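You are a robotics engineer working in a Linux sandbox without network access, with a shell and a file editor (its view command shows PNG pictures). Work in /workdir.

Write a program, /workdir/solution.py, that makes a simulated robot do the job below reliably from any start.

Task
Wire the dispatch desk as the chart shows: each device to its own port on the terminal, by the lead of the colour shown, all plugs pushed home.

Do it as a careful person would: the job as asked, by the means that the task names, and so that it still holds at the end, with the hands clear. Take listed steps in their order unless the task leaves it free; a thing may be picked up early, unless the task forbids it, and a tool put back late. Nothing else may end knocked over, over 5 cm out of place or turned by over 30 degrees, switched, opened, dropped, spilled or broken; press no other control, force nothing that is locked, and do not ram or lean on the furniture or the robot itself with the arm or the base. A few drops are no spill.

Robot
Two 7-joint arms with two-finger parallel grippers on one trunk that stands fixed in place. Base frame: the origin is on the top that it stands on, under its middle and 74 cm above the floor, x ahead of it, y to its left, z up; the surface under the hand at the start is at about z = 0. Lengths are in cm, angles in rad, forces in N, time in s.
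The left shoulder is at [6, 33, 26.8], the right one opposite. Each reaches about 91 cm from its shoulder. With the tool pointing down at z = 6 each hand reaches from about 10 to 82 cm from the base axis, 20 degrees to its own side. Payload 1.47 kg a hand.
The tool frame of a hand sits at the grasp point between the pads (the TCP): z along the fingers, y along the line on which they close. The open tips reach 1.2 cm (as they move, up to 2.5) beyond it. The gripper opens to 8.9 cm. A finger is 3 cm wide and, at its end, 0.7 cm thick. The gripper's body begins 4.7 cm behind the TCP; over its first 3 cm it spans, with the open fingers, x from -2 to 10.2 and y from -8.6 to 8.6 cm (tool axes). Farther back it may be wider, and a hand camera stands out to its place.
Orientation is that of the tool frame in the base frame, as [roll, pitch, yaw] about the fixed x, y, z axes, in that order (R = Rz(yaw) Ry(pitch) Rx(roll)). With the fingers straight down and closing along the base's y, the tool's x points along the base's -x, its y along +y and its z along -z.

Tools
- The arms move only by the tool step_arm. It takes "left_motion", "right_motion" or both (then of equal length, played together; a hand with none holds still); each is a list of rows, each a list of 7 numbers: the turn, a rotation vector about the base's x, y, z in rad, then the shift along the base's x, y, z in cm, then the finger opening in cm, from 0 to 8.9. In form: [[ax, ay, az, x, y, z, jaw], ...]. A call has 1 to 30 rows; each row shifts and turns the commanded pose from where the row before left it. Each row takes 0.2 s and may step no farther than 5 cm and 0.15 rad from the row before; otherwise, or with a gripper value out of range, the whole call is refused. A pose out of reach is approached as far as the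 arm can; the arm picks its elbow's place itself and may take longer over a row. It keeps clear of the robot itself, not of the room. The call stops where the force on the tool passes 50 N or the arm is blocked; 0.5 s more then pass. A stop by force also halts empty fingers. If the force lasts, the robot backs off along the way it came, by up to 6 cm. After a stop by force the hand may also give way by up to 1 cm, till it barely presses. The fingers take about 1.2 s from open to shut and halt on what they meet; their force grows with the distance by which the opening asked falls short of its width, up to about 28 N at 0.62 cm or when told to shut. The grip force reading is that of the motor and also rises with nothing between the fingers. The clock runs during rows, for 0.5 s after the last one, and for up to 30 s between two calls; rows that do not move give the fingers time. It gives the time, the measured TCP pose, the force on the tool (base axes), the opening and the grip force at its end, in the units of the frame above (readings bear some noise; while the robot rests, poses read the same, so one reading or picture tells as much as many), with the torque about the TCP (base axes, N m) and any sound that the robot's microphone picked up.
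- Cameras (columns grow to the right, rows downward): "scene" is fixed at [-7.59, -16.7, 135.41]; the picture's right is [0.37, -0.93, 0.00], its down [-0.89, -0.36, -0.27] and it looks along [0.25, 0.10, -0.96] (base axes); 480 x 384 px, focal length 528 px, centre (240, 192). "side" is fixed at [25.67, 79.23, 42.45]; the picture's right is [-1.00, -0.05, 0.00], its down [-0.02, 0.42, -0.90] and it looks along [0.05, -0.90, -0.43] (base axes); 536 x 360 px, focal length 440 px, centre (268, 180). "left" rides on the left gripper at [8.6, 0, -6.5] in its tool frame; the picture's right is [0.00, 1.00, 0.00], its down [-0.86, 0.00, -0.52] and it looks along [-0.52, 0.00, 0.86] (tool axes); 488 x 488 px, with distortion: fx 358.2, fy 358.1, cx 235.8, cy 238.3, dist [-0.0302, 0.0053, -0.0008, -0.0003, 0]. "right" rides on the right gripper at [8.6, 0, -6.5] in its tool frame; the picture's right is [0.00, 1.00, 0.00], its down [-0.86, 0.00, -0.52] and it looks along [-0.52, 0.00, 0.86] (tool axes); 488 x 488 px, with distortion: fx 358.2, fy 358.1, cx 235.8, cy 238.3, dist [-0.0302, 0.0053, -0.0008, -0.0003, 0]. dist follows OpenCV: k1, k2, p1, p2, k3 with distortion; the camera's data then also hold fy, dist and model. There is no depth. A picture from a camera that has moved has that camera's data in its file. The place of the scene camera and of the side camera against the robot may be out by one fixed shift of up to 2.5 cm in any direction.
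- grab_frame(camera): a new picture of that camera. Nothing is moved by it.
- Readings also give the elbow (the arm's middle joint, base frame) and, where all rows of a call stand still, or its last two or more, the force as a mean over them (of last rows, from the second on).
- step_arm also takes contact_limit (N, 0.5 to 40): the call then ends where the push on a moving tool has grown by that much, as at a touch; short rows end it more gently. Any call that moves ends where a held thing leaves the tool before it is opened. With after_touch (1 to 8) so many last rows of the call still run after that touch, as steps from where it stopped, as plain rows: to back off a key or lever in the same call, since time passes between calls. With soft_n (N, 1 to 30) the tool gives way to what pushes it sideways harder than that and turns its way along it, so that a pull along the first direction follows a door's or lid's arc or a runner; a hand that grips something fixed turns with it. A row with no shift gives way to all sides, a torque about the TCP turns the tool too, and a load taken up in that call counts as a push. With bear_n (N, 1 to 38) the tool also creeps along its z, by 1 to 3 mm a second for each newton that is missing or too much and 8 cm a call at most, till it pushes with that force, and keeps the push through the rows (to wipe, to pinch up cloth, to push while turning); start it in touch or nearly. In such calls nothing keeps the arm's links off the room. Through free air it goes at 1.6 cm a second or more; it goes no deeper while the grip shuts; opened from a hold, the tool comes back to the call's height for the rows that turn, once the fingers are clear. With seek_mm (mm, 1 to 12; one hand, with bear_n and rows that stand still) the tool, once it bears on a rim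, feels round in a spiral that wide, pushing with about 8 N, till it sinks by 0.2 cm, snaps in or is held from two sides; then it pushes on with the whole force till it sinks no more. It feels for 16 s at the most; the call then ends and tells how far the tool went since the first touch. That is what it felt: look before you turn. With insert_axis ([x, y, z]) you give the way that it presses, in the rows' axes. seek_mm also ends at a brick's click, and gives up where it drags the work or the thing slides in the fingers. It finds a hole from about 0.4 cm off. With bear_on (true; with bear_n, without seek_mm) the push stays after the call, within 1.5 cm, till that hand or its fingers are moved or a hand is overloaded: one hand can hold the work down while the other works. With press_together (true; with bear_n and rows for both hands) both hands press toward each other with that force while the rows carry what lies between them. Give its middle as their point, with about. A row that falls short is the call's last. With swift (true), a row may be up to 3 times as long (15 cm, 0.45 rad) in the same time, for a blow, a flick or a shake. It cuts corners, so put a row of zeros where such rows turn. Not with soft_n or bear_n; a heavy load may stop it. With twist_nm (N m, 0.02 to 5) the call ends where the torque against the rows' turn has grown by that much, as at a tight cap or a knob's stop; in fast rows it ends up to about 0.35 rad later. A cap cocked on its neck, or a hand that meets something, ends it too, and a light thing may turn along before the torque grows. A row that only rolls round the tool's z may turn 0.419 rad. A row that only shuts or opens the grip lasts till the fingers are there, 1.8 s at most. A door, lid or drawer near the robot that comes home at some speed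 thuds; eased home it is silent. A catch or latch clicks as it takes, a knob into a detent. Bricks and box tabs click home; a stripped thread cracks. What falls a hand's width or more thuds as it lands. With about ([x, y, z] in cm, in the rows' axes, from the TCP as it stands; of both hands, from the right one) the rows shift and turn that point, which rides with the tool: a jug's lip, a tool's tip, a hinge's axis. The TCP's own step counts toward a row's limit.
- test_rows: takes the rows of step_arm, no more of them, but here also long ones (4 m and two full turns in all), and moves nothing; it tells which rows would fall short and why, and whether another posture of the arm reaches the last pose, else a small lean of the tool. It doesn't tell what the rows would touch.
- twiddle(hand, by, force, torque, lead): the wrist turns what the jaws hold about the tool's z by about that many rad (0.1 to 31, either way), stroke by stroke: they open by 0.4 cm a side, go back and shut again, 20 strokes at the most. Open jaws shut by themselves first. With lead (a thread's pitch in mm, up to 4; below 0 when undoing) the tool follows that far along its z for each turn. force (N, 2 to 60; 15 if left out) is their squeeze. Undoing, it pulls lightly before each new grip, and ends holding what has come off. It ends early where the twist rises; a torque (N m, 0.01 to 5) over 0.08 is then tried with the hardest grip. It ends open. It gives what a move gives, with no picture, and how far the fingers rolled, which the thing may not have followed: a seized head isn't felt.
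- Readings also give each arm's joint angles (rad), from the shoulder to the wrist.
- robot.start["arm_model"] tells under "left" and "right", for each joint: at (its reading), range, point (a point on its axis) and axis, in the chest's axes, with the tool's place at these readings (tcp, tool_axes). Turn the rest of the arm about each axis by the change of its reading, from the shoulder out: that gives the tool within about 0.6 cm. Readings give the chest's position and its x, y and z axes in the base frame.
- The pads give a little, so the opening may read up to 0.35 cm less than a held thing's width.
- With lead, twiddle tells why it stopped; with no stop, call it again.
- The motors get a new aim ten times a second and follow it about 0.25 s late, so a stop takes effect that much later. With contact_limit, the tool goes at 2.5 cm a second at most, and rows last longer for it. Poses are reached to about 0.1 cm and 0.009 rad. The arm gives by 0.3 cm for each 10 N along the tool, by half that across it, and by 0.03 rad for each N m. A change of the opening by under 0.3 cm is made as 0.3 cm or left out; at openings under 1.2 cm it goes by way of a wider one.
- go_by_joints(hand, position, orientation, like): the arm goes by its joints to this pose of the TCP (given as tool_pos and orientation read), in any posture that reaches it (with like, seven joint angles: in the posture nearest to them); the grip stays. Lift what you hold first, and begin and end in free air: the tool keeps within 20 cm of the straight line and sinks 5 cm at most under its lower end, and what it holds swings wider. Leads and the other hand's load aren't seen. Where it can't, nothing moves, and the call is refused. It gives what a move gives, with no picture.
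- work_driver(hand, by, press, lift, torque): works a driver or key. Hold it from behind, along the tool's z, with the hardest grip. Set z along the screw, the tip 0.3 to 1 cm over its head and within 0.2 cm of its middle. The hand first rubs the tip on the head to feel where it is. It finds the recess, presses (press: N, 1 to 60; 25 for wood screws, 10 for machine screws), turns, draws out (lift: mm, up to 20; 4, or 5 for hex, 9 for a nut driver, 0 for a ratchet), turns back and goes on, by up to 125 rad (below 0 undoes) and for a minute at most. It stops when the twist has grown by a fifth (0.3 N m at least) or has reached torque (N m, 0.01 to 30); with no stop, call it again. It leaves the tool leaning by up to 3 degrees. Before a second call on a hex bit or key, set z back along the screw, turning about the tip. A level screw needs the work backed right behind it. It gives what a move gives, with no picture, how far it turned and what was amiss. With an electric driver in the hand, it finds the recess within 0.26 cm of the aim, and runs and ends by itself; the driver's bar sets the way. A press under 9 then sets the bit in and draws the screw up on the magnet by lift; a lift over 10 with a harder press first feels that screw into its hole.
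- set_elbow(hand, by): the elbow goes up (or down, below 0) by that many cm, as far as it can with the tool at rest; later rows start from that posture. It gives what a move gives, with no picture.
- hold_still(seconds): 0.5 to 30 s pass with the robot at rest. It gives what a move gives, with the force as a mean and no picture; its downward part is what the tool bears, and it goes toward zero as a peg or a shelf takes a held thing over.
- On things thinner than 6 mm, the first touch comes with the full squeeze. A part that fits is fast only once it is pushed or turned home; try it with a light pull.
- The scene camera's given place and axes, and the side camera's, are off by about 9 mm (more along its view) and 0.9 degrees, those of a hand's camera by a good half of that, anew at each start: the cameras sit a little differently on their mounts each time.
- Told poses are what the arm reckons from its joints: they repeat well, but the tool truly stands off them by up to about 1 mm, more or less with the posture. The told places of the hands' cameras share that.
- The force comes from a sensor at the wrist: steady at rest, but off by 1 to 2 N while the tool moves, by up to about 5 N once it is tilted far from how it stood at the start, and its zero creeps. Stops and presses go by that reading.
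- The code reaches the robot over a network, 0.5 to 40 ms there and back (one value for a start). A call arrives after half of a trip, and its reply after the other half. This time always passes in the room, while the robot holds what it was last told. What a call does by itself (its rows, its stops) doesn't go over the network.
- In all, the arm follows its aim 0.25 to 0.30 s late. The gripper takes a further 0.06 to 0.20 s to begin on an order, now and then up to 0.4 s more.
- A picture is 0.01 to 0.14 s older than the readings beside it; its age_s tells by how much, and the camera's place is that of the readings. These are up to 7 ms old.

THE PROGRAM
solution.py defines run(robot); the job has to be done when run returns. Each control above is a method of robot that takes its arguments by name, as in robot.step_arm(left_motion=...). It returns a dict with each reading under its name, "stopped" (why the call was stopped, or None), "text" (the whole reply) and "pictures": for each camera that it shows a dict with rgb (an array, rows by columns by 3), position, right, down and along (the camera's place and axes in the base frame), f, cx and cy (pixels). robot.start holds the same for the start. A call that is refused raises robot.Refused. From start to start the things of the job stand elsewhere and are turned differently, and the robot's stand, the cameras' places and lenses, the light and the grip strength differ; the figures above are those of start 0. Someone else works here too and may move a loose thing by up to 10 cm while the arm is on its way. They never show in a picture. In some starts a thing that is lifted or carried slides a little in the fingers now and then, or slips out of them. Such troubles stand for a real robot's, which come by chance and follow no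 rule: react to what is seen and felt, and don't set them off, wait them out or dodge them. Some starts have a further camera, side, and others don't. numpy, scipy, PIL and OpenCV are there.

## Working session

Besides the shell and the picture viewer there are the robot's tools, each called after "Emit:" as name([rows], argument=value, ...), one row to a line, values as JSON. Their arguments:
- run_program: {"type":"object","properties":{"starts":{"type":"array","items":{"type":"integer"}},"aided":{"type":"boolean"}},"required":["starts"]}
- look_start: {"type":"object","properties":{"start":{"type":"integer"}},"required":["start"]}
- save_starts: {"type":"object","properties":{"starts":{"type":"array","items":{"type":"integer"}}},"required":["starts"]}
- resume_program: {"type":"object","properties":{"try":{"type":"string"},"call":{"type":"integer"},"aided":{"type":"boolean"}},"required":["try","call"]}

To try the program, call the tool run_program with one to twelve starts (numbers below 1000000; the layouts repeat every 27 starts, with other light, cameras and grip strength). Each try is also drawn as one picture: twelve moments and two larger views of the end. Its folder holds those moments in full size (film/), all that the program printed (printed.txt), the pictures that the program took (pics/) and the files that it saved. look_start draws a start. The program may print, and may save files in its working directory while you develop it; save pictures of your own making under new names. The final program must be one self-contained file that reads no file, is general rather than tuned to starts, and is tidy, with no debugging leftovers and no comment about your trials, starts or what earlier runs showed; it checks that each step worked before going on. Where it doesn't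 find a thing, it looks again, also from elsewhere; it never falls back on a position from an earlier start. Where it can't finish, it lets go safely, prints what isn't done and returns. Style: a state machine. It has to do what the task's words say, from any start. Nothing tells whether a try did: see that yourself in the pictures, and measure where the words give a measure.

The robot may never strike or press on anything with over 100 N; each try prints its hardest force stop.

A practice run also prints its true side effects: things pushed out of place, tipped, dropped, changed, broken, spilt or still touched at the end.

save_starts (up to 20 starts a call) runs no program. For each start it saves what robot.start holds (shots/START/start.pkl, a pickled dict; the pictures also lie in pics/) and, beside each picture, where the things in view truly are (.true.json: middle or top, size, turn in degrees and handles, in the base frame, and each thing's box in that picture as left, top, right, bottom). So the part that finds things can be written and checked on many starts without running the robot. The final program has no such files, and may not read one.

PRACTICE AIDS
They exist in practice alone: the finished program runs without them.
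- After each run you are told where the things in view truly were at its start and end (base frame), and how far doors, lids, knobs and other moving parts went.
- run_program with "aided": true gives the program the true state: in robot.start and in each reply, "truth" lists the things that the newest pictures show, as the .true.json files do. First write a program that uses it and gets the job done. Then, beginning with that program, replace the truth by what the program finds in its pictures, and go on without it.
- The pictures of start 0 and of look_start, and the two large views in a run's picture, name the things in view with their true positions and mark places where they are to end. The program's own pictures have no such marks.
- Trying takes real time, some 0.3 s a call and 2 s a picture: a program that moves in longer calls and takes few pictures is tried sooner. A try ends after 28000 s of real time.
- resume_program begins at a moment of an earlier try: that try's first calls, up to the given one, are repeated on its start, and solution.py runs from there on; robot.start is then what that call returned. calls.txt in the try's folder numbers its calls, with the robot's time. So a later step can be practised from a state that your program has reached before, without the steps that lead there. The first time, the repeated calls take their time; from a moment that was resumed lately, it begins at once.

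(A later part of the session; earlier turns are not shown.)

```bash
cd /workdir && cat src/f_model.py src/g_plan.py
```

```text
# ------------------------------------------------------------------- models of lead and hand

NODES = 13
STIFFNESS = 500.0        # a cable's bending stiffness, and ...
PLUG_DRAG = 10.0         # ... a plug's friction, both against the friction of 1 cm of cable
DEVICE_HEIGHT = 14.0
GRIP_JAW = 2.6
GRIP_LEAN = np.radians(12)
GRIP_BACK = 0.6          # the pads' middle stands this far behind the middle of the plug's body
LIFT = 5.0
WRIST_HEIGHT = 27.0      # above the finger tips

# Corners of the hand at GRIP_JAW: forward, sideways and up from the middle of the finger tips.
HAND_CORNERS = np.array([(ahead, sign * aside, above) for sign in (1, -1) for aheads, aside, above in (
    ((-1.6, 1.6), 2.0, 0.0), ((-0.8, 0.8), 2.75, 0.8), ((-1.7, 1.7), 3.4, 3.8), ((-2.0, 2.0), 6.3, 6.8),
    ((-3.7, 3.7), 3.0, 9.5), ((-2.0, 2.0), 6.3, 9.5), ((5.8,), 2.0, 11.5), ((-11.0,), 2.0, 9.5),
    ((-11.0, 5.8), 4.0, 15.0)) for ahead in aheads])


def refined(lines, times):
    """Polylines (along the last axis but one) with each stretch cut into so many parts."""
    count = lines.shape[-2]
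    marks = np.linspace(0, count - 1, (count - 1) * times + 1)
    weights = np.maximum(0, 1 - np.abs(marks[:, None] - np.arange(count)))
    return weights @ lines


def directions(nodes):
    steps = np.diff(nodes, axis=-2)
    return np.unwrap(np.arctan2(steps[..., 1], steps[..., 0]))


def dragged(nodes, held, tracks, seated):
    """The shapes that a lead takes while one of its nodes is led along each of the tracks.

    The lead is a stiff rod that slides on the desk. tracks holds x, y and the turn since the
    start for each step; seated lists the nodes that sit in a socket.
    """
    count = len(nodes) - 1
    length = np.linalg.norm(np.diff(nodes, axis=0), axis=1).mean()
    start = directions(nodes)
    index = np.arange(count + 1)
    lever = length * ((index[:count] < index[:, None]) * 1.0 - (index[:count] < held))
    bending = np.diff(np.eye(count), axis=0)
    bending = STIFFNESS / length * bending.T @ bending
    friction = np.r_[PLUG_DRAG, np.full(count - 1, length), PLUG_DRAG]
    clamp, turning = np.zeros(count), np.zeros(count)
    for node in (held, *seated):
        friction *= 0.1 + 0.9 * ramp(np.abs(index - node) * length, 6.0, 14.0)
        clamp[min(node, count - 1)] = 20 * STIFFNESS
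    turning[min(held, count - 1)] = 1
    anchored = np.isin(index, seated)
    angles = np.tile(start, (len(tracks), 1))
    shapes = [np.tile(nodes, (len(tracks), 1, 1))]
    for step in tracks.transpose(1, 0, 2)[1:]:
        rest = np.where(anchored[:, None], nodes, shapes[-1])
        for _ in range(5):
            slip = step[:, None, :2] + lever @ flat_unit(angles) - rest
            weights = np.where(anchored, 60.0, friction / (np.linalg.norm(slip, axis=2) + 0.15))
            pull = lever.T @ (weights[..., None] * slip)
            slope = (np.sum(pull * flat_unit(angles + np.pi / 2), 2) + angles @ bending
                     + clamp * (angles - start - turning * step[:, 2:]))
            curve = (lever.T * weights[:, None]) @ lever * np.cos(angles[:, None] - angles[..., None])
            curve += bending + np.eye(count) * (clamp + np.linalg.norm(pull, axis=2))[:, None]
            angles = angles - np.linalg.solve(curve, slope[..., None])[..., 0]
        shapes.append(step[:, None, :2] + lever @ flat_unit(angles))
    return np.stack(shapes, 1)


def grip_poses(spots, lean=0.0, roll=0.0, floor=0.1, back=0.0):
    """Tool poses for gripping at spots (x, y, heading), with the lowest corner of a finger at floor."""
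    height = floor + FINGER_HALF_WIDTH * np.sin(lean) + (GRIP_JAW / 2 + 0.7) * abs(np.sin(roll))
    offset = [-back, 0, height] - tip_reach(2 * BODY_HALF[1]) * tool_axes(0.0, lean, roll)[:, 2]
    heading = spots[..., 2]
    places = spots[..., :2] + offset[0] * flat_unit(heading) + offset[1] * flat_unit(heading + np.pi / 2)
    return np.stack(np.broadcast_arrays(places[..., 0], places[..., 1], offset[2], heading, lean, roll), -1)


def hand_points(poses, corners):
    turns = Rotation.from_euler("ZXY", poses.reshape(-1, 6)[:, [3, 5, 4]] * [1, 1, -1]).as_matrix()
    points = (corners - [0, 0, tip_reach(GRIP_JAW)]) @ turns.transpose(0, 2, 1)
    return poses[..., None, :3] + points.reshape(poses.shape[:-1] + (-1, 3))


def hand_room(poses, row):
    """How far the hand stays from the devices and from the robot's feet."""
    x, y, z = np.moveaxis(hand_points(poses, HAND_CORNERS), -1, 0)
    rooms = [np.max([row.face_x - x, z - DEVICE_HEIGHT, row.span[0] - y, y - row.span[1]], 0)]
    rooms += [np.hypot(x - foot[0], y - foot[1]) - radius - 1.0 for foot, radius in FEET]
    return np.min(rooms, (0, -1))


def arm_strain(hand, poses):
    """0 for poses that an arm takes with ease, 1 and more for those at the end of its range."""
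    wrist = hand_points(poses, np.array([[0.0, 0.0, WRIST_HEIGHT]]))[..., 0, :2]
    reach = np.linalg.norm(wrist - BASE[hand], axis=-1)
    spare = np.linalg.norm(wrist - BASE[OTHER[hand]], axis=-1)
    twist = np.degrees(SIDE[hand] * (poses[..., 3] - np.arctan2(*np.moveaxis(wrist - BASE[hand], -1, 0)[::-1])))
    return (2 * ramp(reach, 20.5, 17.0) + 2 * ramp(reach, 66, 80) + 2 * ramp(spare, 22, 13)
            + 0.3 * ramp(twist, 0, -45) + 2 * ramp(twist, -45, -70) + 2 * ramp(twist, 260, 350))


# ----------------------------------------------------------------------------------- planning

IDLE_SHIFT = 1.5         # added to the cost of a shift that gains next to nothing
AIM_GAP = 4.0            # from the plug's body to the device, where the aim is taken


@dataclass
class Move:
    """One grip and carry: into a socket, or to a better place on the desk."""
    cost: float
    hand: str
    lead: Lead
    plug: Plug               # None for a grip on the cable
    spot: np.ndarray         # x, y and the hand's heading at the grip
    style: dict              # the arguments of grip_poses
    way: np.ndarray          # the spots through which the grip is carried
    shape: np.ndarray        # how the lead is expected to lie afterwards
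    socket: Socket = None

    @property
    def grip(self):
        return grip_poses(self.spot, **self.style)

    @property
    def carry(self):
        return [moved(step, z=LIFT) for step in grip_poses(self.way, **self.style)]

    def likeness(self, other):
        """1 for the same grip at the same place, less for similar moves of the same lead."""
        if self.lead.colour != other.lead.colour or (self.socket is None) != (other.socket is None):
            return 0.0
        if np.linalg.norm(self.spot[:2] - other.spot[:2]) > 2.5:
            return 0.0 if self.socket else 0.25
        return 1.0 if self.hand == other.hand and np.abs(self.grip[3:] - other.grip[3:]).max() < 0.15 else 0.4


class Planner:
    """Weighs the next moves. Costs count roughly the further moves that they are likely to cause."""

    def __init__(self, row, leads, setbacks):
        self.row = row
        self.setbacks = setbacks
        self.leads = leads
        self.nodes = {lead.colour: resampled(lead.path[:, :2], count=NODES) for lead in leads}
        self.trees = {lead.colour: cKDTree(lead.path[:, :2]) for lead in leads}

    def moves(self):
        moves = []
        for lead in self.leads:
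            if not lead.done:
                nodes = self.nodes[lead.colour]
                before = self.trouble(lead, nodes[None], lead.loose_ends)[0]
                for move in (*self.insertions(lead), *self.shifts(lead)):
                    move.cost += 2 * sum(weight * move.likeness(other) for other, weight in self.setbacks) - before
                    if move.socket is None and move.cost > -0.15:
                        move.cost += IDLE_SHIFT
                    moves.append(move)
        return sorted(moves, key=lambda move: move.cost)

    def others(self, lead):
        return [other for other in self.leads if other is not lead]

    def distance(self, other, points):
        return self.trees[other.colour].query(points, distance_upper_bound=8.0)[0]

    def plug_spots(self, lead, shapes, end):
        """Where the plug at one end of the shapes lies; its heading counts the turn that it needs."""
        angles = directions(shapes)
        chord = shapes[..., -1, :] - shapes[..., 0, :]
        bearing = np.arctan2(chord[..., 0], -chord[..., 1]) - np.pi / 2
        excess = angles.mean(-1) - bearing
        for seated in lead.seated_ends:
            excess = angles[..., -1] if seated else angles[..., 0] + np.pi
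        angles = angles - 2 * np.pi * np.round(excess / (2 * np.pi))[..., None]
        heading = angles[..., -1] if end else angles[..., 0] + np.pi
        return np.concatenate([shapes[..., -end, :], heading[..., None]], -1)

    def clutter(self, lead, spots, back, doubt):
        """How much other leads hinder the fingers at the spots: those that lie flat, and those that stand higher."""
        flat, high = np.zeros(len(spots)), np.zeros(len(spots))
        for other in self.others(lead):
            points = other.solid
            offsets = points[:, :2] - spots[:, None, :2]
            along = np.abs(np.sum(offsets * flat_unit(spots[:, None, 2]), 2) + back)
            aside = np.abs(np.sum(offsets * flat_unit(spots[:, None, 2] + np.pi / 2), 2))
            raised = points[:, 2] > 0.55
            gap = np.maximum(along - FINGER_HALF_WIDTH, aside - np.where(points[:, 2] > 1.2, 2.6, 2.0))
            near = ramp(gap, 0.45 + doubt, 0.15 - 0.5 * doubt)
            on_top = (other.colour in lead.under) & (aside < 0.6)
            flat = np.maximum(flat, near.max(1))
            high = np.maximum(high, (near * (raised | on_top)).max(1))
        return flat, high

    def plug_trouble(self, lead, shapes, end):
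        """How hard it would be to take the plug at one end of the shapes straight to its socket."""
        spots = self.plug_spots(lead, shapes, end)
        poses = grip_poses(spots, GRIP_LEAN, back=GRIP_BACK)
        strain = np.min([arm_strain(hand, poses) for hand in HANDS], 0)
        flat, high = self.clutter(lead, spots, GRIP_BACK, 1.5)
        room = hand_room(poses, self.row)
        astray = 2 * ramp(spots[:, 0], 14.0, 2.0) + 2 * ramp(np.abs(spots[:, 1] - self.row.middle), 52.0, 58.0)
        marks = [(move.spot, weight) for move, weight in self.setbacks if move.socket and move.lead.colour == lead.colour]
        marks += [(plug.centre, 2.0) for plug in lead.plugs if not plug.quality]
        tried = sum(weight * ramp(np.linalg.norm(spots[:, :2] - mark[:2], axis=1), 8.0, 2.0) for mark, weight in marks)
        parts = np.array([np.minimum(1.5 * strain, 1.5), 1.5 * ramp(room, 2.5, -0.5), 0.2 * flat + 1.2 * high])
        return 0.7 * parts.max(0) + 0.3 * parts.sum(0) + astray + tried + 0.2 * np.maximum(-room, 0)

    def pull(self, lead, shapes, end):
        """How far a plug has to go toward its own side; below 0 it would be pushed against its cable."""
        return (1 - 2 * end) * (self.row.of(lead.colour)[end].place[1] - shapes[..., -end, 1])

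    def trouble(self, lead, shapes, loose):
        """What a lead that lies in the shapes with these ends loose would still cost, itself and the others."""
        cost = np.zeros(len(shapes))
        troubles = {end: self.plug_trouble(lead, shapes, end) for end in loose}
        if len(loose) == 1:
            cost += troubles[loose[0]]
        elif loose:
            pulls = [self.pull(lead, shapes, end) for end in loose]
            cost += np.min([troubles[end] + troubles[1 - end] * (0.2 + 0.8 * ramp(pulls[end], 12.0, 0.0))
                            + 2.5 * ramp(pulls[end], -8.0, -24.0) for end in loose], 0)
        points = refined(shapes, 5)
        depth = ramp(points[..., 0], self.row.face_x - 16, self.row.face_x - 7)
        cost += ramp(points[:, 8:-8, 0].max(1), self.row.face_x - 5, self.row.face_x)
        for other in self.others(lead):
            crossings = ramp(self.distance(other, points), 1.5, 0.4)
            if not other.done:
                cost += np.max(crossings * (0.25, 0.25 + 0.4 * depth, 0.5 + 0.8 * depth)[2 - len(loose)], 1)
            elif loose and other.colour in lead.under:
                cost += np.max(crossings * (0.5 + 0.8 * depth), 1)
            for end in other.loose_ends:
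                offsets = points - other.plugs[end].centre[:2]
                weight = 1.0 if len(other.loose_ends) == 1 else 0.5
                cost += 0.8 * weight * ramp(np.linalg.norm(offsets, axis=2).min(1), 4.0, 1.5)
                if not loose:
                    swept = np.unwrap(np.arctan2(offsets[..., 1], offsets[..., 0]))
                    cost += 0.6 * weight * (np.abs(swept[:, -1] - swept[:, 0]) > np.pi)
        return cost

    def risk(self, lead, held, films):
        """What may go wrong while a lead is dragged through the shapes of each film."""
        cost = np.zeros(len(films))
        carried = refined(films[:, :, held], 4)
        tails = [end for end in lead.loose_ends if end * (NODES - 1) != held]
        for other in self.others(lead):
            if other.colour in lead.under:
                cost += 0.2 + 0.5 * (self.distance(other, carried).min(1) < 0.6)
            for end in tails:
                gaps, index = self.trees[other.colour].query(refined(films[:, :, -end], 3), distance_upper_bound=3.0)
                heights = np.r_[other.path[:, 2], 0][index]
                cost += np.max(ramp(gaps, 2.0, 1.0) * (0.08 + 0.4 * ramp(heights, 0.4, 2.0)), 1)
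        for end in tails:
            trail = films[:, :, -end]
            cost += ramp(trail[..., 0].max(1) - np.maximum(trail[:, 0, 0], self.row.face_x - 4), 0.0, 4.0)
            for foot, radius in FEET:
                cost += 0.5 * ramp(np.linalg.norm(trail[:, 1:] - foot, axis=2).min(1), radius + 2, radius - 1)
        return cost

    def tautness(self, lead, held, tracks):
        """How much tighter than is good the cable between a seated plug and the grip would be drawn."""
        nodes, worst = self.nodes[lead.colour], np.zeros(len(tracks))
        for end in lead.seated_ends:
            boot = lead.plugs[end].centre[:2] - [BOOT_END, 0]
            length = abs(held / (NODES - 1) - end) * lead.length - 2 * BOOT_END
            away = directions(nodes)[min(held, NODES - 2)] + np.pi * (1 - end)
            slack = length - np.linalg.norm(tracks[..., :2] + BOOT_END * flat_unit(away + tracks[..., 2]) - boot, axis=2)
            worst = np.minimum(slack[:, 0], 3.0) - slack.min(1)
        return np.maximum(worst, 0)

    def outcomes(self, lead, held, ways, loose):
        """Cost and final shape of a lead for each way of the held node."""
        tracks = refined(ways - [0, 0, ways[0, 0, 2]], 10)
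        films = dragged(self.nodes[lead.colour], held, tracks, [end * (NODES - 1) for end in lead.seated_ends])
        travel = np.linalg.norm(np.diff(ways[..., :2], axis=1), axis=2).sum(1)
        cost = (self.trouble(lead, films[:, -1], loose) + self.risk(lead, held, films)
                + self.tautness(lead, held, tracks) + 0.003 * travel)
        return cost, films[:, -1]

    def offers(self, lead, plug, ways, style, costs, shapes, socket=None):
        """The best few of the ways for each hand that can take the grip."""
        grip = grip_poses(ways[0, 0], **style)
        if hand_room(grip, self.row) < 0.4:
            return
        carries = grip_poses(refined(ways, 5), **style) + [0, 0, LIFT, 0, 0, 0]
        costs = costs + 3 * ramp(hand_room(carries[:, 1:], self.row).min(1), 0.6, -0.4)
        if socket is None:
            costs = costs + 3 * ramp(hand_room(grip_poses(ways[:, -1], **style), self.row), 1.0, 0.0)
        for hand in HANDS:
            strain = arm_strain(hand, carries).max(1)
            for best in np.argsort(costs + strain)[:3]:
                if strain[best] < 1.8:
                    yield Move(costs[best] + strain[best], hand, lead, plug, ways[best, 0], style,
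                               ways[best], shapes[best], socket)

    def insertions(self, lead):
        for end in lead.loose_ends:
            plug, socket, side = lead.plugs[end], self.row.of(lead.colour)[end], 1 - 2 * end
            if not plug.quality:
                continue
            heading = self.plug_spots(lead, self.nodes[lead.colour], end)[2]
            start = np.r_[plug.centre[:2], heading + wrap(plug.heading - heading)]
            goal = np.array([socket.place[0] - BODY_HALF[0] - AIM_GAP, socket.place[1], 0.0])
            ways = [np.linspace(start, goal, 4)]
            for depth in (9, 13, 17, 21, 25):
                for beyond in (-10, 0, 8, 16):
                    turn = np.array([self.row.face_x - depth, goal[1] + side * beyond, 0.6 * start[2]])
                    lane = np.array([turn[0], start[1] + np.clip((turn[1] - start[1]) / 3, -10, 10), start[2]])
                    ways.append([start, lane, turn, goal])
            ways = np.array(ways)
            home = np.concatenate([ways, ways[:, -1:] + [AIM_GAP, 0, 0]], 1)
            costs, shapes = self.outcomes(lead, end * (NODES - 1), home, [e for e in lead.loose_ends if e != end])
            if not lead.seated_ends:
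                nodes = self.nodes[lead.colour]
                costs += 4 * ramp(self.pull(lead, nodes, end), -8.0, -24.0)
                costs -= 0.6 * ramp(nodes[:, 0].mean(), self.row.face_x - 16, self.row.face_x - 6)
            flat, high = (part[0] for part in self.clutter(lead, start[None], GRIP_BACK, 0.0))
            floor = max(plug.centre[2] - BODY_HALF[2], 0.45 if flat > 0.2 else 0.1)
            style = dict(lean=GRIP_LEAN, floor=floor, back=GRIP_BACK)
            yield from self.offers(lead, plug, ways, style, costs + 0.15 * flat + 2 * high - 0.5, shapes, socket)

    def shifts(self, lead):
        nodes = self.nodes[lead.colour]
        ring = flat_unit(np.radians(np.arange(0, 360, 30)))
        steps = np.array([[*(far * way), turn] for far, turn in ((5, 0), (10, -0.5), (10, 0.5), (17, 0)) for way in ring])
        for held in (0, 2, 4, 6, 8, 10, 12):
            end = {0: 0, NODES - 1: 1}.get(held)
            plug = None if end is None else lead.plugs[end]
            if any(abs(held - end * (NODES - 1)) < 5 for end in lead.seated_ends) or (plug and not plug.quality):
                continue
            if plug:
                start = np.r_[plug.centre[:2], plug.heading]
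            else:
                start = np.r_[nodes[held], directions(nodes)[held - 1:held + 1].mean()]
            ways = np.stack([np.tile(start, (len(steps), 1)), start + steps], 1)
            costs, shapes = self.outcomes(lead, held, ways, lead.loose_ends)
            flat, high = (part[0] for part in self.clutter(lead, start[None], 0.0, 0.0))
            costs = costs + 0.5 + 2 * high + (0.15 * flat if plug else 0.1 + 2 * flat)
            for heading in wrap(start[2]) + np.pi * np.array([-1, 0, 1]):
                for roll in np.radians((0, -16, 16, -28, 28) if plug else (0,)):
                    floor = 0.08 if not plug else 0.45 if flat > 0.2 and not roll else 0.12
                    yield from self.offers(lead, plug, ways + [0, 0, heading - start[2]], dict(roll=roll, floor=floor),
                                           costs + 0.3 * abs(roll), shapes)
```

```bash
cd /workdir && cat src/d_sockets.py src/e_leads.py
```

```text
# ------------------------------------------------------------------------------------ sockets

@dataclass(eq=False)
class Socket:
    place: np.ndarray
    kind: str
    colour: str = ""
    filled: bool = False
    snapped: bool = False


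@dataclass
class Row:
    """The row of devices, known by its sockets from left to right."""
    sockets: list

    @property
    def face_x(self):
        return np.median([socket.place[0] for socket in self.sockets])

    @property
    def span(self):
        return self.sockets[-1].place[1] - 6.0, self.sockets[0].place[1] + 7.0

    @property
    def middle(self):
        return np.mean(self.span)

    def of(self, colour):
        return [socket for socket in self.sockets if socket.colour == colour]


def socket_sightings(view, face_x, middle_y, half_span):
    """Dark openings of a socket's size on the devices' fronts, as (point, kind, contrast)."""
    cell = 0.04
    ys, zs = np.arange(middle_y - half_span, middle_y + half_span, cell), np.arange(1.0, 6.5, cell)
    grid = np.stack(np.broadcast_arrays(face_x, ys[None], zs[:, None]), -1)
    grey = view.warp(view.rgb.astype(np.float32).mean(2), grid)
    shade = np.log(grey + 15)
    scores = []
    for kind, (width, height) in SOCKET_SIZE.items():
        inner = 0.6 if kind == "round" else 0.8
        size = [int(inner * side / cell) // 2 * 2 + 1 for side in (width, height)]
        inside = cv2.blur(shade, size)
        spread = np.sqrt(np.maximum(cv2.blur(shade ** 2, size) - inside ** 2, 0))
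        beside, above = cv2.blur(shade, (5, size[1])), cv2.blur(shade, (size[0], 5))
        across, up = int((width / 2 + 0.22) / cell), int((height / 2 + 0.22) / cell)
        around = np.min([np.roll(beside, across, 1), np.roll(beside, -across, 1),
                         np.roll(above, up, 0), np.roll(above, -up, 0)], 0)
        scores.append(around - inside - spread)
    usable = cv2.erode(view.warp(view.clear_of_fingers(), grid), np.ones((37, 49)), borderValue=0)
    best = np.max(scores, 0) * usable
    found = []
    for row, col in np.argwhere((best > 0.12) & (best == ndimage.maximum_filter(best, (25, 45)))):
        kind = list(SOCKET_SIZE)[np.argmax([score[row, col] for score in scores])]
        centre = np.array([col, row], float)
        for axis, side in enumerate(SOCKET_SIZE[kind]):
            spots = np.arange(-6, 6.1, 0.5)
            band = np.linspace(-0.2, 0.2, 7) * SOCKET_SIZE[kind][1 - axis] / cell
            edges = []
            for sign in (1, -1):
                out, across = sign * np.eye(2)[axis], np.eye(2)[1 - axis]
                uv = centre + (side / 2 / cell + spots)[None, :, None] * out + band[:, None, None] * across
                slope = ndimage.gaussian_filter1d(sample(grey, uv).mean(0), 2.5, order=1, mode="nearest")
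                edges.append(sign * edge_offsets(slope[None], spots)[0][0])
            centre[axis] += np.mean(edges)
        point = np.array([face_x, ys[0] + centre[0] * cell, zs[0] + centre[1] * cell])
        found.append((point, kind, best[row, col]))
    return found


def locate_sockets(views):
    """The sockets that the views show, from left to right, by stereo along the row of devices."""
    face_x = np.mean([view.onto_plane(view.centre, 2, 3.0)[0] for view in views])
    for search in (7.0, 1.0):
        seen = [(view.place, point, kind, contrast) for view in views
                for point, kind, contrast in socket_sightings(view, face_x, view.place[1], 14.0)]
        if len(seen) < 2:
            return []
        eyes, points, kinds, contrasts = (np.array(column) for column in zip(*seen))

        def on_face(x):
            return eyes + (points - eyes) * ((x - eyes[:, :1]) / (points - eyes)[:, :1])

        def agreement(x):
            gaps = np.linalg.norm((on_face(x)[:, None] - on_face(x)[None]) * [0, 1, 0.5], axis=2)
            return np.sum(np.exp(-(gaps / 0.25) ** 2) * (kinds[:, None] == kinds[None]))

        face_x = max(face_x + np.arange(-search, search, 0.02), key=agreement)
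    points = on_face(face_x)
    level = max(points[:, 2], key=lambda z: contrasts @ (np.abs(points[:, 2] - z) < 0.25))
    unused = np.abs(points[:, 2] - level) < 0.5
    sockets = []
    for index in np.argsort(-contrasts):
        if unused[index]:
            same = unused & (np.abs(points[:, 1] - points[index, 1]) < 1.0)
            unused &= ~same
            kind = max(SOCKET_SIZE, key=lambda name: contrasts[same & (kinds == name)].sum())
            sockets.append((contrasts[same].sum(), Socket(np.median(points[same], 0), kind)))
    strongest = sorted(sockets, key=lambda entry: -entry[0])[:2 * len(COLOURS)]
    return sorted((socket for _, socket in strongest), key=lambda socket: -socket.place[1])


def split_row(sockets):
    """The terminal's evenly spaced ports and the devices' sockets, or None if the row isn't whole."""
    count = len(COLOURS)
    for first in range(len(sockets) - count + 1):
        ports = sockets[first:first + count]
        gaps = -np.diff([port.place[1] for port in ports])
        devices = sockets[:first] + sockets[first + count:]
        if np.all(np.abs(gaps - PORT_PITCH) < 0.5) and sorted(s.kind for s in ports) == sorted(s.kind for s in devices):
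            return ports, devices
    return None


# ------------------------------------------------------------------------------ colours, chart

HUES = {"red": (2, 20), "yellow": (47, 20), "green": (135, 38), "blue": (220, 30)}
TINTS = {"red": (1, -0.6, -0.4), "yellow": (0.4, 0.6, -1), "green": (-0.6, 1, -0.4),
         "blue": (-0.8, -0.2, 1), "white": (0.2, 0.3, 0.5)}


def balanced(view):
    """The picture with the colour cast of its mostly grey background taken out."""
    rgb = view.rgb.astype(np.float32)
    lit = rgb[::4, ::4][rgb[::4, ::4].min(2) > 55] if rgb.min(2).max() > 55 else rgb.reshape(-1, 3) + 1
    cast = np.median(lit / lit.mean(1, keepdims=True), 0)
    return rgb / cast


def colour_maps(view):
    """For each colour of lead, how much each pixel looks like it, from 0 to 1."""
    rgb = cv2.GaussianBlur(balanced(view), (0, 0), 0.6)
    hue = cv2.cvtColor(rgb, cv2.COLOR_RGB2HSV)[..., 0]
    saturation = (rgb.max(2) - rgb.min(2)) / (rgb.max(2) + 25)
    vivid = np.clip((saturation - 0.16) / 0.2, 0, 1)
    maps = {colour: vivid * (np.abs((hue - middle + 180) % 360 - 180) < width)
            for colour, (middle, width) in HUES.items()}
    pale = rgb.min(2)
    desk = cv2.medianBlur(np.clip(rgb.mean(2), 0, 255).astype(np.uint8), 61).astype(np.float32)
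    maps["white"] = np.clip((pale / (desk + 1) - 1.06) / 0.16, 0, 1) * (1 - vivid)
    return maps


def read_chart(view, face_x):
    """The chart's coloured lines, in the order of their devices and in the order of their ports."""
    rows, cols = np.mgrid[:view.rgb.shape[0], :view.rgb.shape[1]]
    spots = view.onto_plane(np.stack([cols, rows], -1), 0, face_x + 22)
    maps = colour_maps(view)
    on_chart = (view.clear_of_fingers(0.0) > 0) & (spots[..., 2] > 3)
    tops, feet = {}, {}
    for colour in HUES:
        labels, count = ndimage.label((maps[colour] > 0.6) & on_chart)
        sizes = np.bincount(labels.ravel(), minlength=count + 1)
        sizes[0] = 0
        line = spots[sizes[labels] >= max(40, 0.15 * sizes.max())]
        if len(line) == 0 or np.ptp(line[:, 2]) < 4:
            return None
        tops[colour] = np.median(line[line[:, 2] > line[:, 2].max() - 0.8], 0)
        feet[colour] = np.median(line[line[:, 2] < line[:, 2].min() + 0.8], 0)
    for ends in (tops, feet):
        if np.ptp([end[2] for end in ends.values()]) > 2.0:
            return None
    return [sorted(HUES, key=lambda colour: -ends[colour][1]) for ends in (tops, feet)]


def assign_colours(ports, devices, chart):
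    """Give each socket its lead's colour; the round ones take the chart's one white line."""
    for sockets, order in zip((devices, ports), chart):
        others = [socket for socket in sockets if socket.kind != "round"]
        if len(others) != len(order):
            return False
        for socket in sockets:
            socket.colour = "white"
        for socket, colour in zip(others, order):
            socket.colour = colour
    kinds = {port.colour: port.kind for port in ports}
    return all(device.kind == kinds[device.colour] for device in devices)


# -------------------------------------------------------------------------------------- plugs

@dataclass
class Plug:
    """The body of a plug; the columns of axes point along its nose, to its left and up."""
    centre: np.ndarray
    axes: np.ndarray
    quality: float = 0.0
    socket: Socket = None

    @property
    def heading(self):
        return np.arctan2(self.axes[1, 0], self.axes[0, 0])

    def changed(self, change):
        """The plug shifted and turned by a change given in its own axes."""
        return Plug(self.centre + self.axes @ change[:3],
                    self.axes @ Rotation.from_rotvec(change[3:]).as_matrix())


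def seated_plug(socket):
    return Plug(socket.place - [BODY_HALF[0], 0, 0], np.eye(3), 1.0, socket)


def body_outline(plug, view):
    """Points on the outline of a plug's body in its own axes, and their normals in the picture."""
    eye = (view.place - plug.centre) @ plug.axes
    inner = BODY_HALF - BODY_ROUNDING
    points, normals = [], []
    for along in range(3):
        first, second = (along + 1) % 3, (along + 2) % 3
        for signs in ((1, 1), (1, -1), (-1, 1), (-1, -1)):
            corner, out = np.zeros(3), np.zeros(3)
            corner[[first, second]] = signs * inner[[first, second]]
            facing = signs * (eye - corner)[[first, second]]
            if facing[0] * facing[1] >= 0:
                continue
            out[[first, second]] = signs * np.abs(facing[::-1]) / np.linalg.norm(facing)
            shares = np.linspace(-0.9, 0.9, int(10 * inner[along]) + 2)
            line = corner + BODY_ROUNDING * out + np.outer(shares * inner[along], np.eye(3)[along])
            if along == 1 and corner[0] < 0:
                line = line[np.abs(line[:, 1]) > 0.33]
            uv = view.project(plug.centre + line @ plug.axes.T)
            run = (uv[-1] - uv[0]) / max(np.linalg.norm(uv[-1] - uv[0]), 1e-6)
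            normal = np.array([-run[1], run[0]])
            normal *= np.sign(normal @ (uv[0] - view.project(plug.centre)))
            points.append(line)
            normals.append(np.tile(normal, (len(line), 1)))
    return np.vstack(points), np.vstack(normals)


def fit_plug(views, colour, guess, spread):
    """Fit a plug's body to its outline in the views.

    spread says how far the guess may be out: along, across, up, roll, pitch, yaw.
    """
    spread = np.array(spread, float)
    tints = [cv2.GaussianBlur(balanced(view) @ np.float32(TINTS[colour]), (0, 0), 0.7) for view in views]
    masks = [view.clear_of_fingers(-0.03) for view in views]
    scales = [view.focal[0] / np.linalg.norm(view.place - guess.centre) for view in views]
    trials = np.random.default_rng(0).uniform(-2, 2, (2500, 6)) * spread
    turns = Rotation.from_rotvec(trials[:, 3:]).as_matrix()
    score = np.zeros(len(trials))
    for view, tint, scale in zip(views, tints, scales):
        points, normals = (part[::2] for part in body_outline(guess, view))
        uv = view.project(guess.centre + (trials[:, None, :3] + points @ turns.transpose(0, 2, 1)) @ guess.axes.T)
        drop = sample(tint, uv - 0.22 * scale * normals, 0) - sample(tint, uv + 0.22 * scale * normals, 0)
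        score += np.tanh(drop / 50).mean(1)
    change = trials[np.argmax(score / len(views) - 0.01 * np.sum((trials / spread) ** 2, 1))]
    for reach in (0.35, 0.25, 0.15):
        plug, seen = guess.changed(change), []
        for view, tint, mask, scale in zip(views, tints, masks, scales):
            points, normals = body_outline(plug, view)
            uv = view.project(plug.centre + points @ plug.axes.T)
            spots = np.arange(-1, 1.01, 0.5 / max(reach * scale, 2)) * max(reach * scale, 2)
            profile = sample(tint, uv[:, None] + spots[:, None] * normals[:, None])
            offsets, peaks = edge_offsets(-np.gradient(profile, axis=1), spots)
            shown = sample(mask, uv, 0) > 0
            seen.append((points, uv + offsets[:, None] * normals, normals, shown, shown & (peaks > 1.2)))

        def misfit(params):
            body = guess.changed(params)
            gaps = np.concatenate([np.sum((view.project(body.centre + points @ body.axes.T) - found) * normals, 1)[good]
                                   / max(0.2 * reach * scale, 0.6)
                                   for view, scale, (points, found, normals, _, good) in zip(views, scales, seen)])
            return np.r_[np.sign(gaps) * np.sqrt(np.log1p(gaps ** 2)), params / spread]

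        fit = least_squares(misfit, change, x_scale=spread, max_nfev=20)
        change = fit.x
    plug = guess.changed(change)
    plug.quality = np.sum(np.abs(fit.fun[:-6]) < 1.0) / max(sum(entry[3].sum() for entry in seen), 20)
    return plug


# -------------------------------------------------------------------------------------- leads

@dataclass
class Lead:
    """A lead as seen: the plugs for its left and right socket, the way between them, and what lies on it."""
    colour: str
    plugs: list
    path: np.ndarray
    under: set = field(default_factory=set)

    @property
    def loose_ends(self):
        return [end for end in (0, 1) if self.plugs[end].socket is None]

    @property
    def seated_ends(self):
        return [end for end in (0, 1) if self.plugs[end].socket is not None]

    @property
    def done(self):
        return not self.loose_ends

    @property
    def length(self):
        return np.linalg.norm(np.diff(self.path, axis=0), axis=1).sum()

    @property
    def solid(self):
        """Points all along the cable and round the plugs' bodies."""
        rim = np.array([(along, aside, 0.6) for along in np.linspace(-1.3, 2.3, 7) for aside in (-0.6, 0.6)])
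        return np.vstack([self.path, *(plug.centre + rim @ plug.axes.T for plug in self.plugs)])


def cable_offset(view, colour, spot):
    """The sideways shift that brings a spot (x, y, heading) onto the cable, or None if none is near."""
    across = np.arange(-1.0, 1.01, 0.1)
    points = (np.r_[spot[:2], 0.3] + np.linspace(-1.2, 1.2, 9)[:, None, None] * unit(spot[2])
              + across[:, None] * unit(spot[2] + np.pi / 2))
    shown = sample(colour_maps(view)[colour], view.project(points))
    if np.mean(shown.max(1) > 0.4) < 0.7:
        return None
    return np.average(across, weights=shown.sum(0)) * unit(spot[2] + np.pi / 2)


class DeskMap:
    """The desk top from above, pieced together from views, as one map for each colour."""

    CELL = 0.1

    def __init__(self, views, row):
        self.views = views
        self.origin = np.array([-8.0, row.middle - 75.0])
        self.grid = np.stack(np.meshgrid(np.arange(580), np.arange(1500), indexing="ij"), -1) * self.CELL + self.origin
        self.maps = [colour_maps(view) for view in views]
        self.masks = [self.desk_mask(view, row) for view in views]
        self.cables, self.source = self.layer(CABLE_RADIUS)
        self.bodies, _ = self.layer(1.3)

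    @staticmethod
    def desk_mask(view, row):
        """Where the view shows the desk rather than the fingers, the devices or the robot's feet."""
        mask = view.clear_of_fingers()
        ring = np.array([unit(angle) for angle in np.linspace(0, 2 * np.pi, 16)])
        solids = [np.stack(np.meshgrid([row.face_x - 0.15, row.face_x + 25], row.span, [0, 12]), -1).reshape(-1, 3)]
        for foot, radius in FEET:
            solids.append(np.vstack([np.r_[foot, z] + (radius + 0.4) * ring for z in range(0, 33, 4)]))
        for corners in solids:
            corners = corners[(corners - view.place) @ view.axes[2] > 3]
            if len(corners) > 2:
                local = (corners - view.place) @ view.axes.T
                uv = local[:, :2] / local[:, 2:] * view.focal * 0.99 + view.centre
                cv2.fillConvexPoly(mask, cv2.convexHull(uv.astype(np.int32)), 0)
        return mask

    def layer(self, height):
        """The colour maps on a level plane, each spot taken from the view nearest to it."""
        layers = {colour: np.zeros(self.grid.shape[:2], np.float32) for colour in COLOURS}
        source, nearest = np.full(self.grid.shape[:2], -1), np.full(self.grid.shape[:2], np.inf)
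        for index, (view, maps, mask) in enumerate(zip(self.views, self.maps, self.masks)):
            strip = np.s_[:, slice(*np.searchsorted(self.grid[0, :, 1], view.place[1] + np.array([-32, 32])))]
            points = np.concatenate([self.grid[strip], np.full(self.grid[strip].shape[:2] + (1,), height)], 2)
            if points.size == 0:
                continue
            uv = view.project(points).astype(np.float32)
            distance = np.linalg.norm(points - view.place, axis=2)
            better = (cv2.remap(mask, uv, None, cv2.INTER_NEAREST) > 0) & (distance < nearest[strip])
            nearest[strip][better], source[strip][better] = distance[better], index
            for colour in COLOURS:
                layers[colour][strip][better] = cv2.remap(maps[colour], uv, None, cv2.INTER_LINEAR)[better]
        return layers, source

    def at(self, layer, points, order=1):
        return sample(layer, ((points[..., :2] - self.origin) / self.CELL)[..., ::-1], order)

    def loose_plugs(self, colour, seated):
        """Blobs of a plug's size and colour, the best first, fitted but not yet pointed."""
        layer = self.bodies[colour]
        blur = cv2.GaussianBlur(layer, (0, 0), 0.7 / self.CELL)
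        body = np.stack(np.meshgrid(np.linspace(-1.4, 1.4, 15), np.linspace(-0.7, 0.7, 8)), -1).reshape(-1, 2)
        shifts = np.stack(np.meshgrid(*[np.linspace(-0.8, 0.8, 9)] * 2), -1).reshape(-1, 2)
        headings = np.radians(np.arange(0, 180, 10))
        turned = np.array([body @ spin("z", heading)[:2, :2].T for heading in headings])
        beside = np.array([(body[:15] * [1, 0] + [0, side]) @ spin("z", heading)[:2, :2].T
                           for heading in headings for side in (1.5, -1.5)]).reshape(len(headings), -1, 2)
        blobs = []
        for spot in self.grid[(blur > 0.36) & (blur == cv2.dilate(blur, np.ones((25, 25))))]:
            centres = (spot + shifts)[:, None, None]
            score = self.at(layer, centres + turned).mean(2) - 0.5 * self.at(layer, centres + beside).mean(2)
            shift, turn = np.unravel_index(score.argmax(), score.shape)
            centre = np.r_[spot + shifts[shift], BODY_HALF[2]]
            if score.max() > 0.45 and all(np.linalg.norm((centre - plug.centre)[:2]) > 3.5 for plug in seated):
                blobs.append((score.max(), Plug(centre, spin("z", headings[turn]))))
        plugs = []
        for score, guess in sorted(blobs, key=lambda blob: -blob[0])[:4]:
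            plug = fit_plug(self.views_of(guess.centre), colour, guess, (0.2, 0.2, 0.12, 0.02, 0.06, 0.08))
            plug.quality = (plug.quality + score) / 2
            if plug.quality > 0.45 and all(np.linalg.norm(plug.centre - other.centre) > 1.4 for other in plugs):
                plugs.append(plug)
        return sorted(plugs, key=lambda plug: -plug.quality)

    def views_of(self, point):
        """The two nearest views that show a point."""
        def rank(view):
            return np.linalg.norm(view.place - point) + 100 * (sample(view.clear_of_fingers(0.4), view.project(point[None]), 0)[0] == 0)
        return sorted(self.views, key=rank)[:2]

    def heights(self, points, seated):
        """How high a cable runs at the points, given its seated plugs."""
        heights = np.full(points.shape[:-1], CABLE_RADIUS)
        for plug in seated:
            distance = np.linalg.norm(points - plug.centre[:2] + [BOOT_END, 0], axis=-1)
            heights = np.maximum(heights, plug.centre[2] * np.exp(-(distance / SAG_LENGTH) ** 2))
        return heights

    def shown(self, colour, points):
        """How much points in space look like a colour, each in the view that is nearest to it."""
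        sources, values = self.at(self.source, points, 0), np.zeros(len(points))
        for index, view in enumerate(self.views):
            values[sources == index] = sample(self.maps[index][colour], view.project(points[sources == index]))
        return values

    def trace(self, colour, seated, start, end=None):
        """The cable's way from start to end or as far as it shows, and the share of it that shows."""
        own = cv2.resize(self.cables[colour], None, fx=0.5, fy=0.5, interpolation=cv2.INTER_AREA)
        grid = self.grid[::2, ::2] + self.CELL / 2
        heights = self.heights(grid, seated)
        aloft = heights > CABLE_RADIUS
        own[aloft] = self.shown(colour, np.c_[grid[aloft], heights[aloft]])
        hidden = np.max([*self.cables.values(), self.source < 0], 0)[::2, ::2]
        cost = 1 / (0.03 + 0.12 * hidden + own)
        index = np.arange(cost.size).reshape(cost.shape)
        links = [(index[:-1], index[1:], 1.0), (index[:, :-1], index[:, 1:], 1.0),
                 (index[:-1, :-1], index[1:, 1:], 1.414), (index[:-1, 1:], index[1:, :-1], 1.414)]
        heads, tails = (np.concatenate([link[side].ravel() for link in links]) for side in (0, 1))
        lengths = np.concatenate([np.full(link[0].size, link[2]) for link in links])
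        graph = sparse.csr_matrix((lengths * (cost.flat[heads] + cost.flat[tails]), (heads, tails)), (cost.size,) * 2)

        def cell(point):
            return np.ravel_multi_index(((point[:2] - self.origin) / (2 * self.CELL)).astype(int), cost.shape, "clip")

        first = cell(start)
        costs, before = dijkstra(graph, False, first, return_predecessors=True)
        before[first] = first
        steps, ancestor = (index.ravel() != first) * 1, before
        for _ in range(10):
            steps, ancestor = steps + steps[ancestor], ancestor[ancestor]
        nodes = [np.argmax(steps * (own.ravel() > 0.5) * (costs < 6 * steps)) if end is None else cell(end)]
        while nodes[-1] != first:
            nodes.append(before[nodes[-1]])
        path = ndimage.gaussian_filter1d(grid.reshape(-1, 2)[nodes[::-1]], 2.5, axis=0, mode="nearest")
        return resampled(path, 0.2), np.mean(own.flat[nodes] > 0.3)

    def find_lead(self, colour, sockets):
        """The lead that belongs in the two sockets, or None. A plug that is hidden is guessed, with quality 0."""
        seated = [seated_plug(socket) for socket in sockets if socket.filled]
        plugs = seated + (self.loose_plugs(colour, seated) if len(seated) < 2 else [])
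        ends = [plug.centre - BOOT_END * plug.axes[:, 0] * (plug.socket is not None) for plug in plugs]
        for other in [*range(1, len(plugs)), None] if plugs else []:
            path, shown = self.trace(colour, seated, ends[0], None if other is None else ends[other])
            if shown > 0.6 and len(path) > 80:
                break
        else:
            return None
        if other is None:
            heading = np.arctan2(*(path[-1] - path[-12])[::-1])
            plugs = [plugs[0], Plug(np.r_[path[-1], BODY_HALF[2]], spin("z", heading))]
        else:
            plugs = [plugs[0], plugs[other]]
        path = np.c_[path, self.heights(path, seated)]
        if plugs[0].socket is sockets[1] or (not seated and plugs[0].centre[1] < plugs[1].centre[1]):
            plugs, path = plugs[::-1], path[::-1]
        under = {other for other in COLOURS if other != colour and np.any(
            (self.shown(colour, path) < 0.3) & (self.shown(other, path) > 0.6))}
        for plug, way in zip(plugs, (path, path[::-1])):
            if not plug.socket:
                way[:, 2] = np.maximum(way[:, 2], plug.centre[2] * np.exp(-(0.2 * np.arange(len(way)) / 7) ** 2))
                if (way[18] - plug.centre)[:2] @ plug.axes[:2, 0] > 0:
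                    plug.axes = plug.axes * [-1, -1, 1]
        first, last = (10 if plug.socket else 20 for plug in plugs)
        boots = [plug.centre - BOOT_END * plug.axes[:, 0] for plug in plugs]
        path = np.vstack([plugs[0].centre, boots[0], path[first:-last], boots[1], plugs[1].centre])
        return Lead(colour, plugs, resampled(path, 0.25), under)


def resampled(path, spacing=None, count=None):
    """A path with evenly spaced points: about spacing apart, or so many."""
    run = np.r_[0, np.cumsum(np.linalg.norm(np.diff(path, axis=0), axis=1))]
    marks = np.linspace(0, run[-1], count or max(2, int(round(run[-1] / spacing)) + 1))
    return np.stack([np.interp(marks, run, column) for column in path.T], 1)
```

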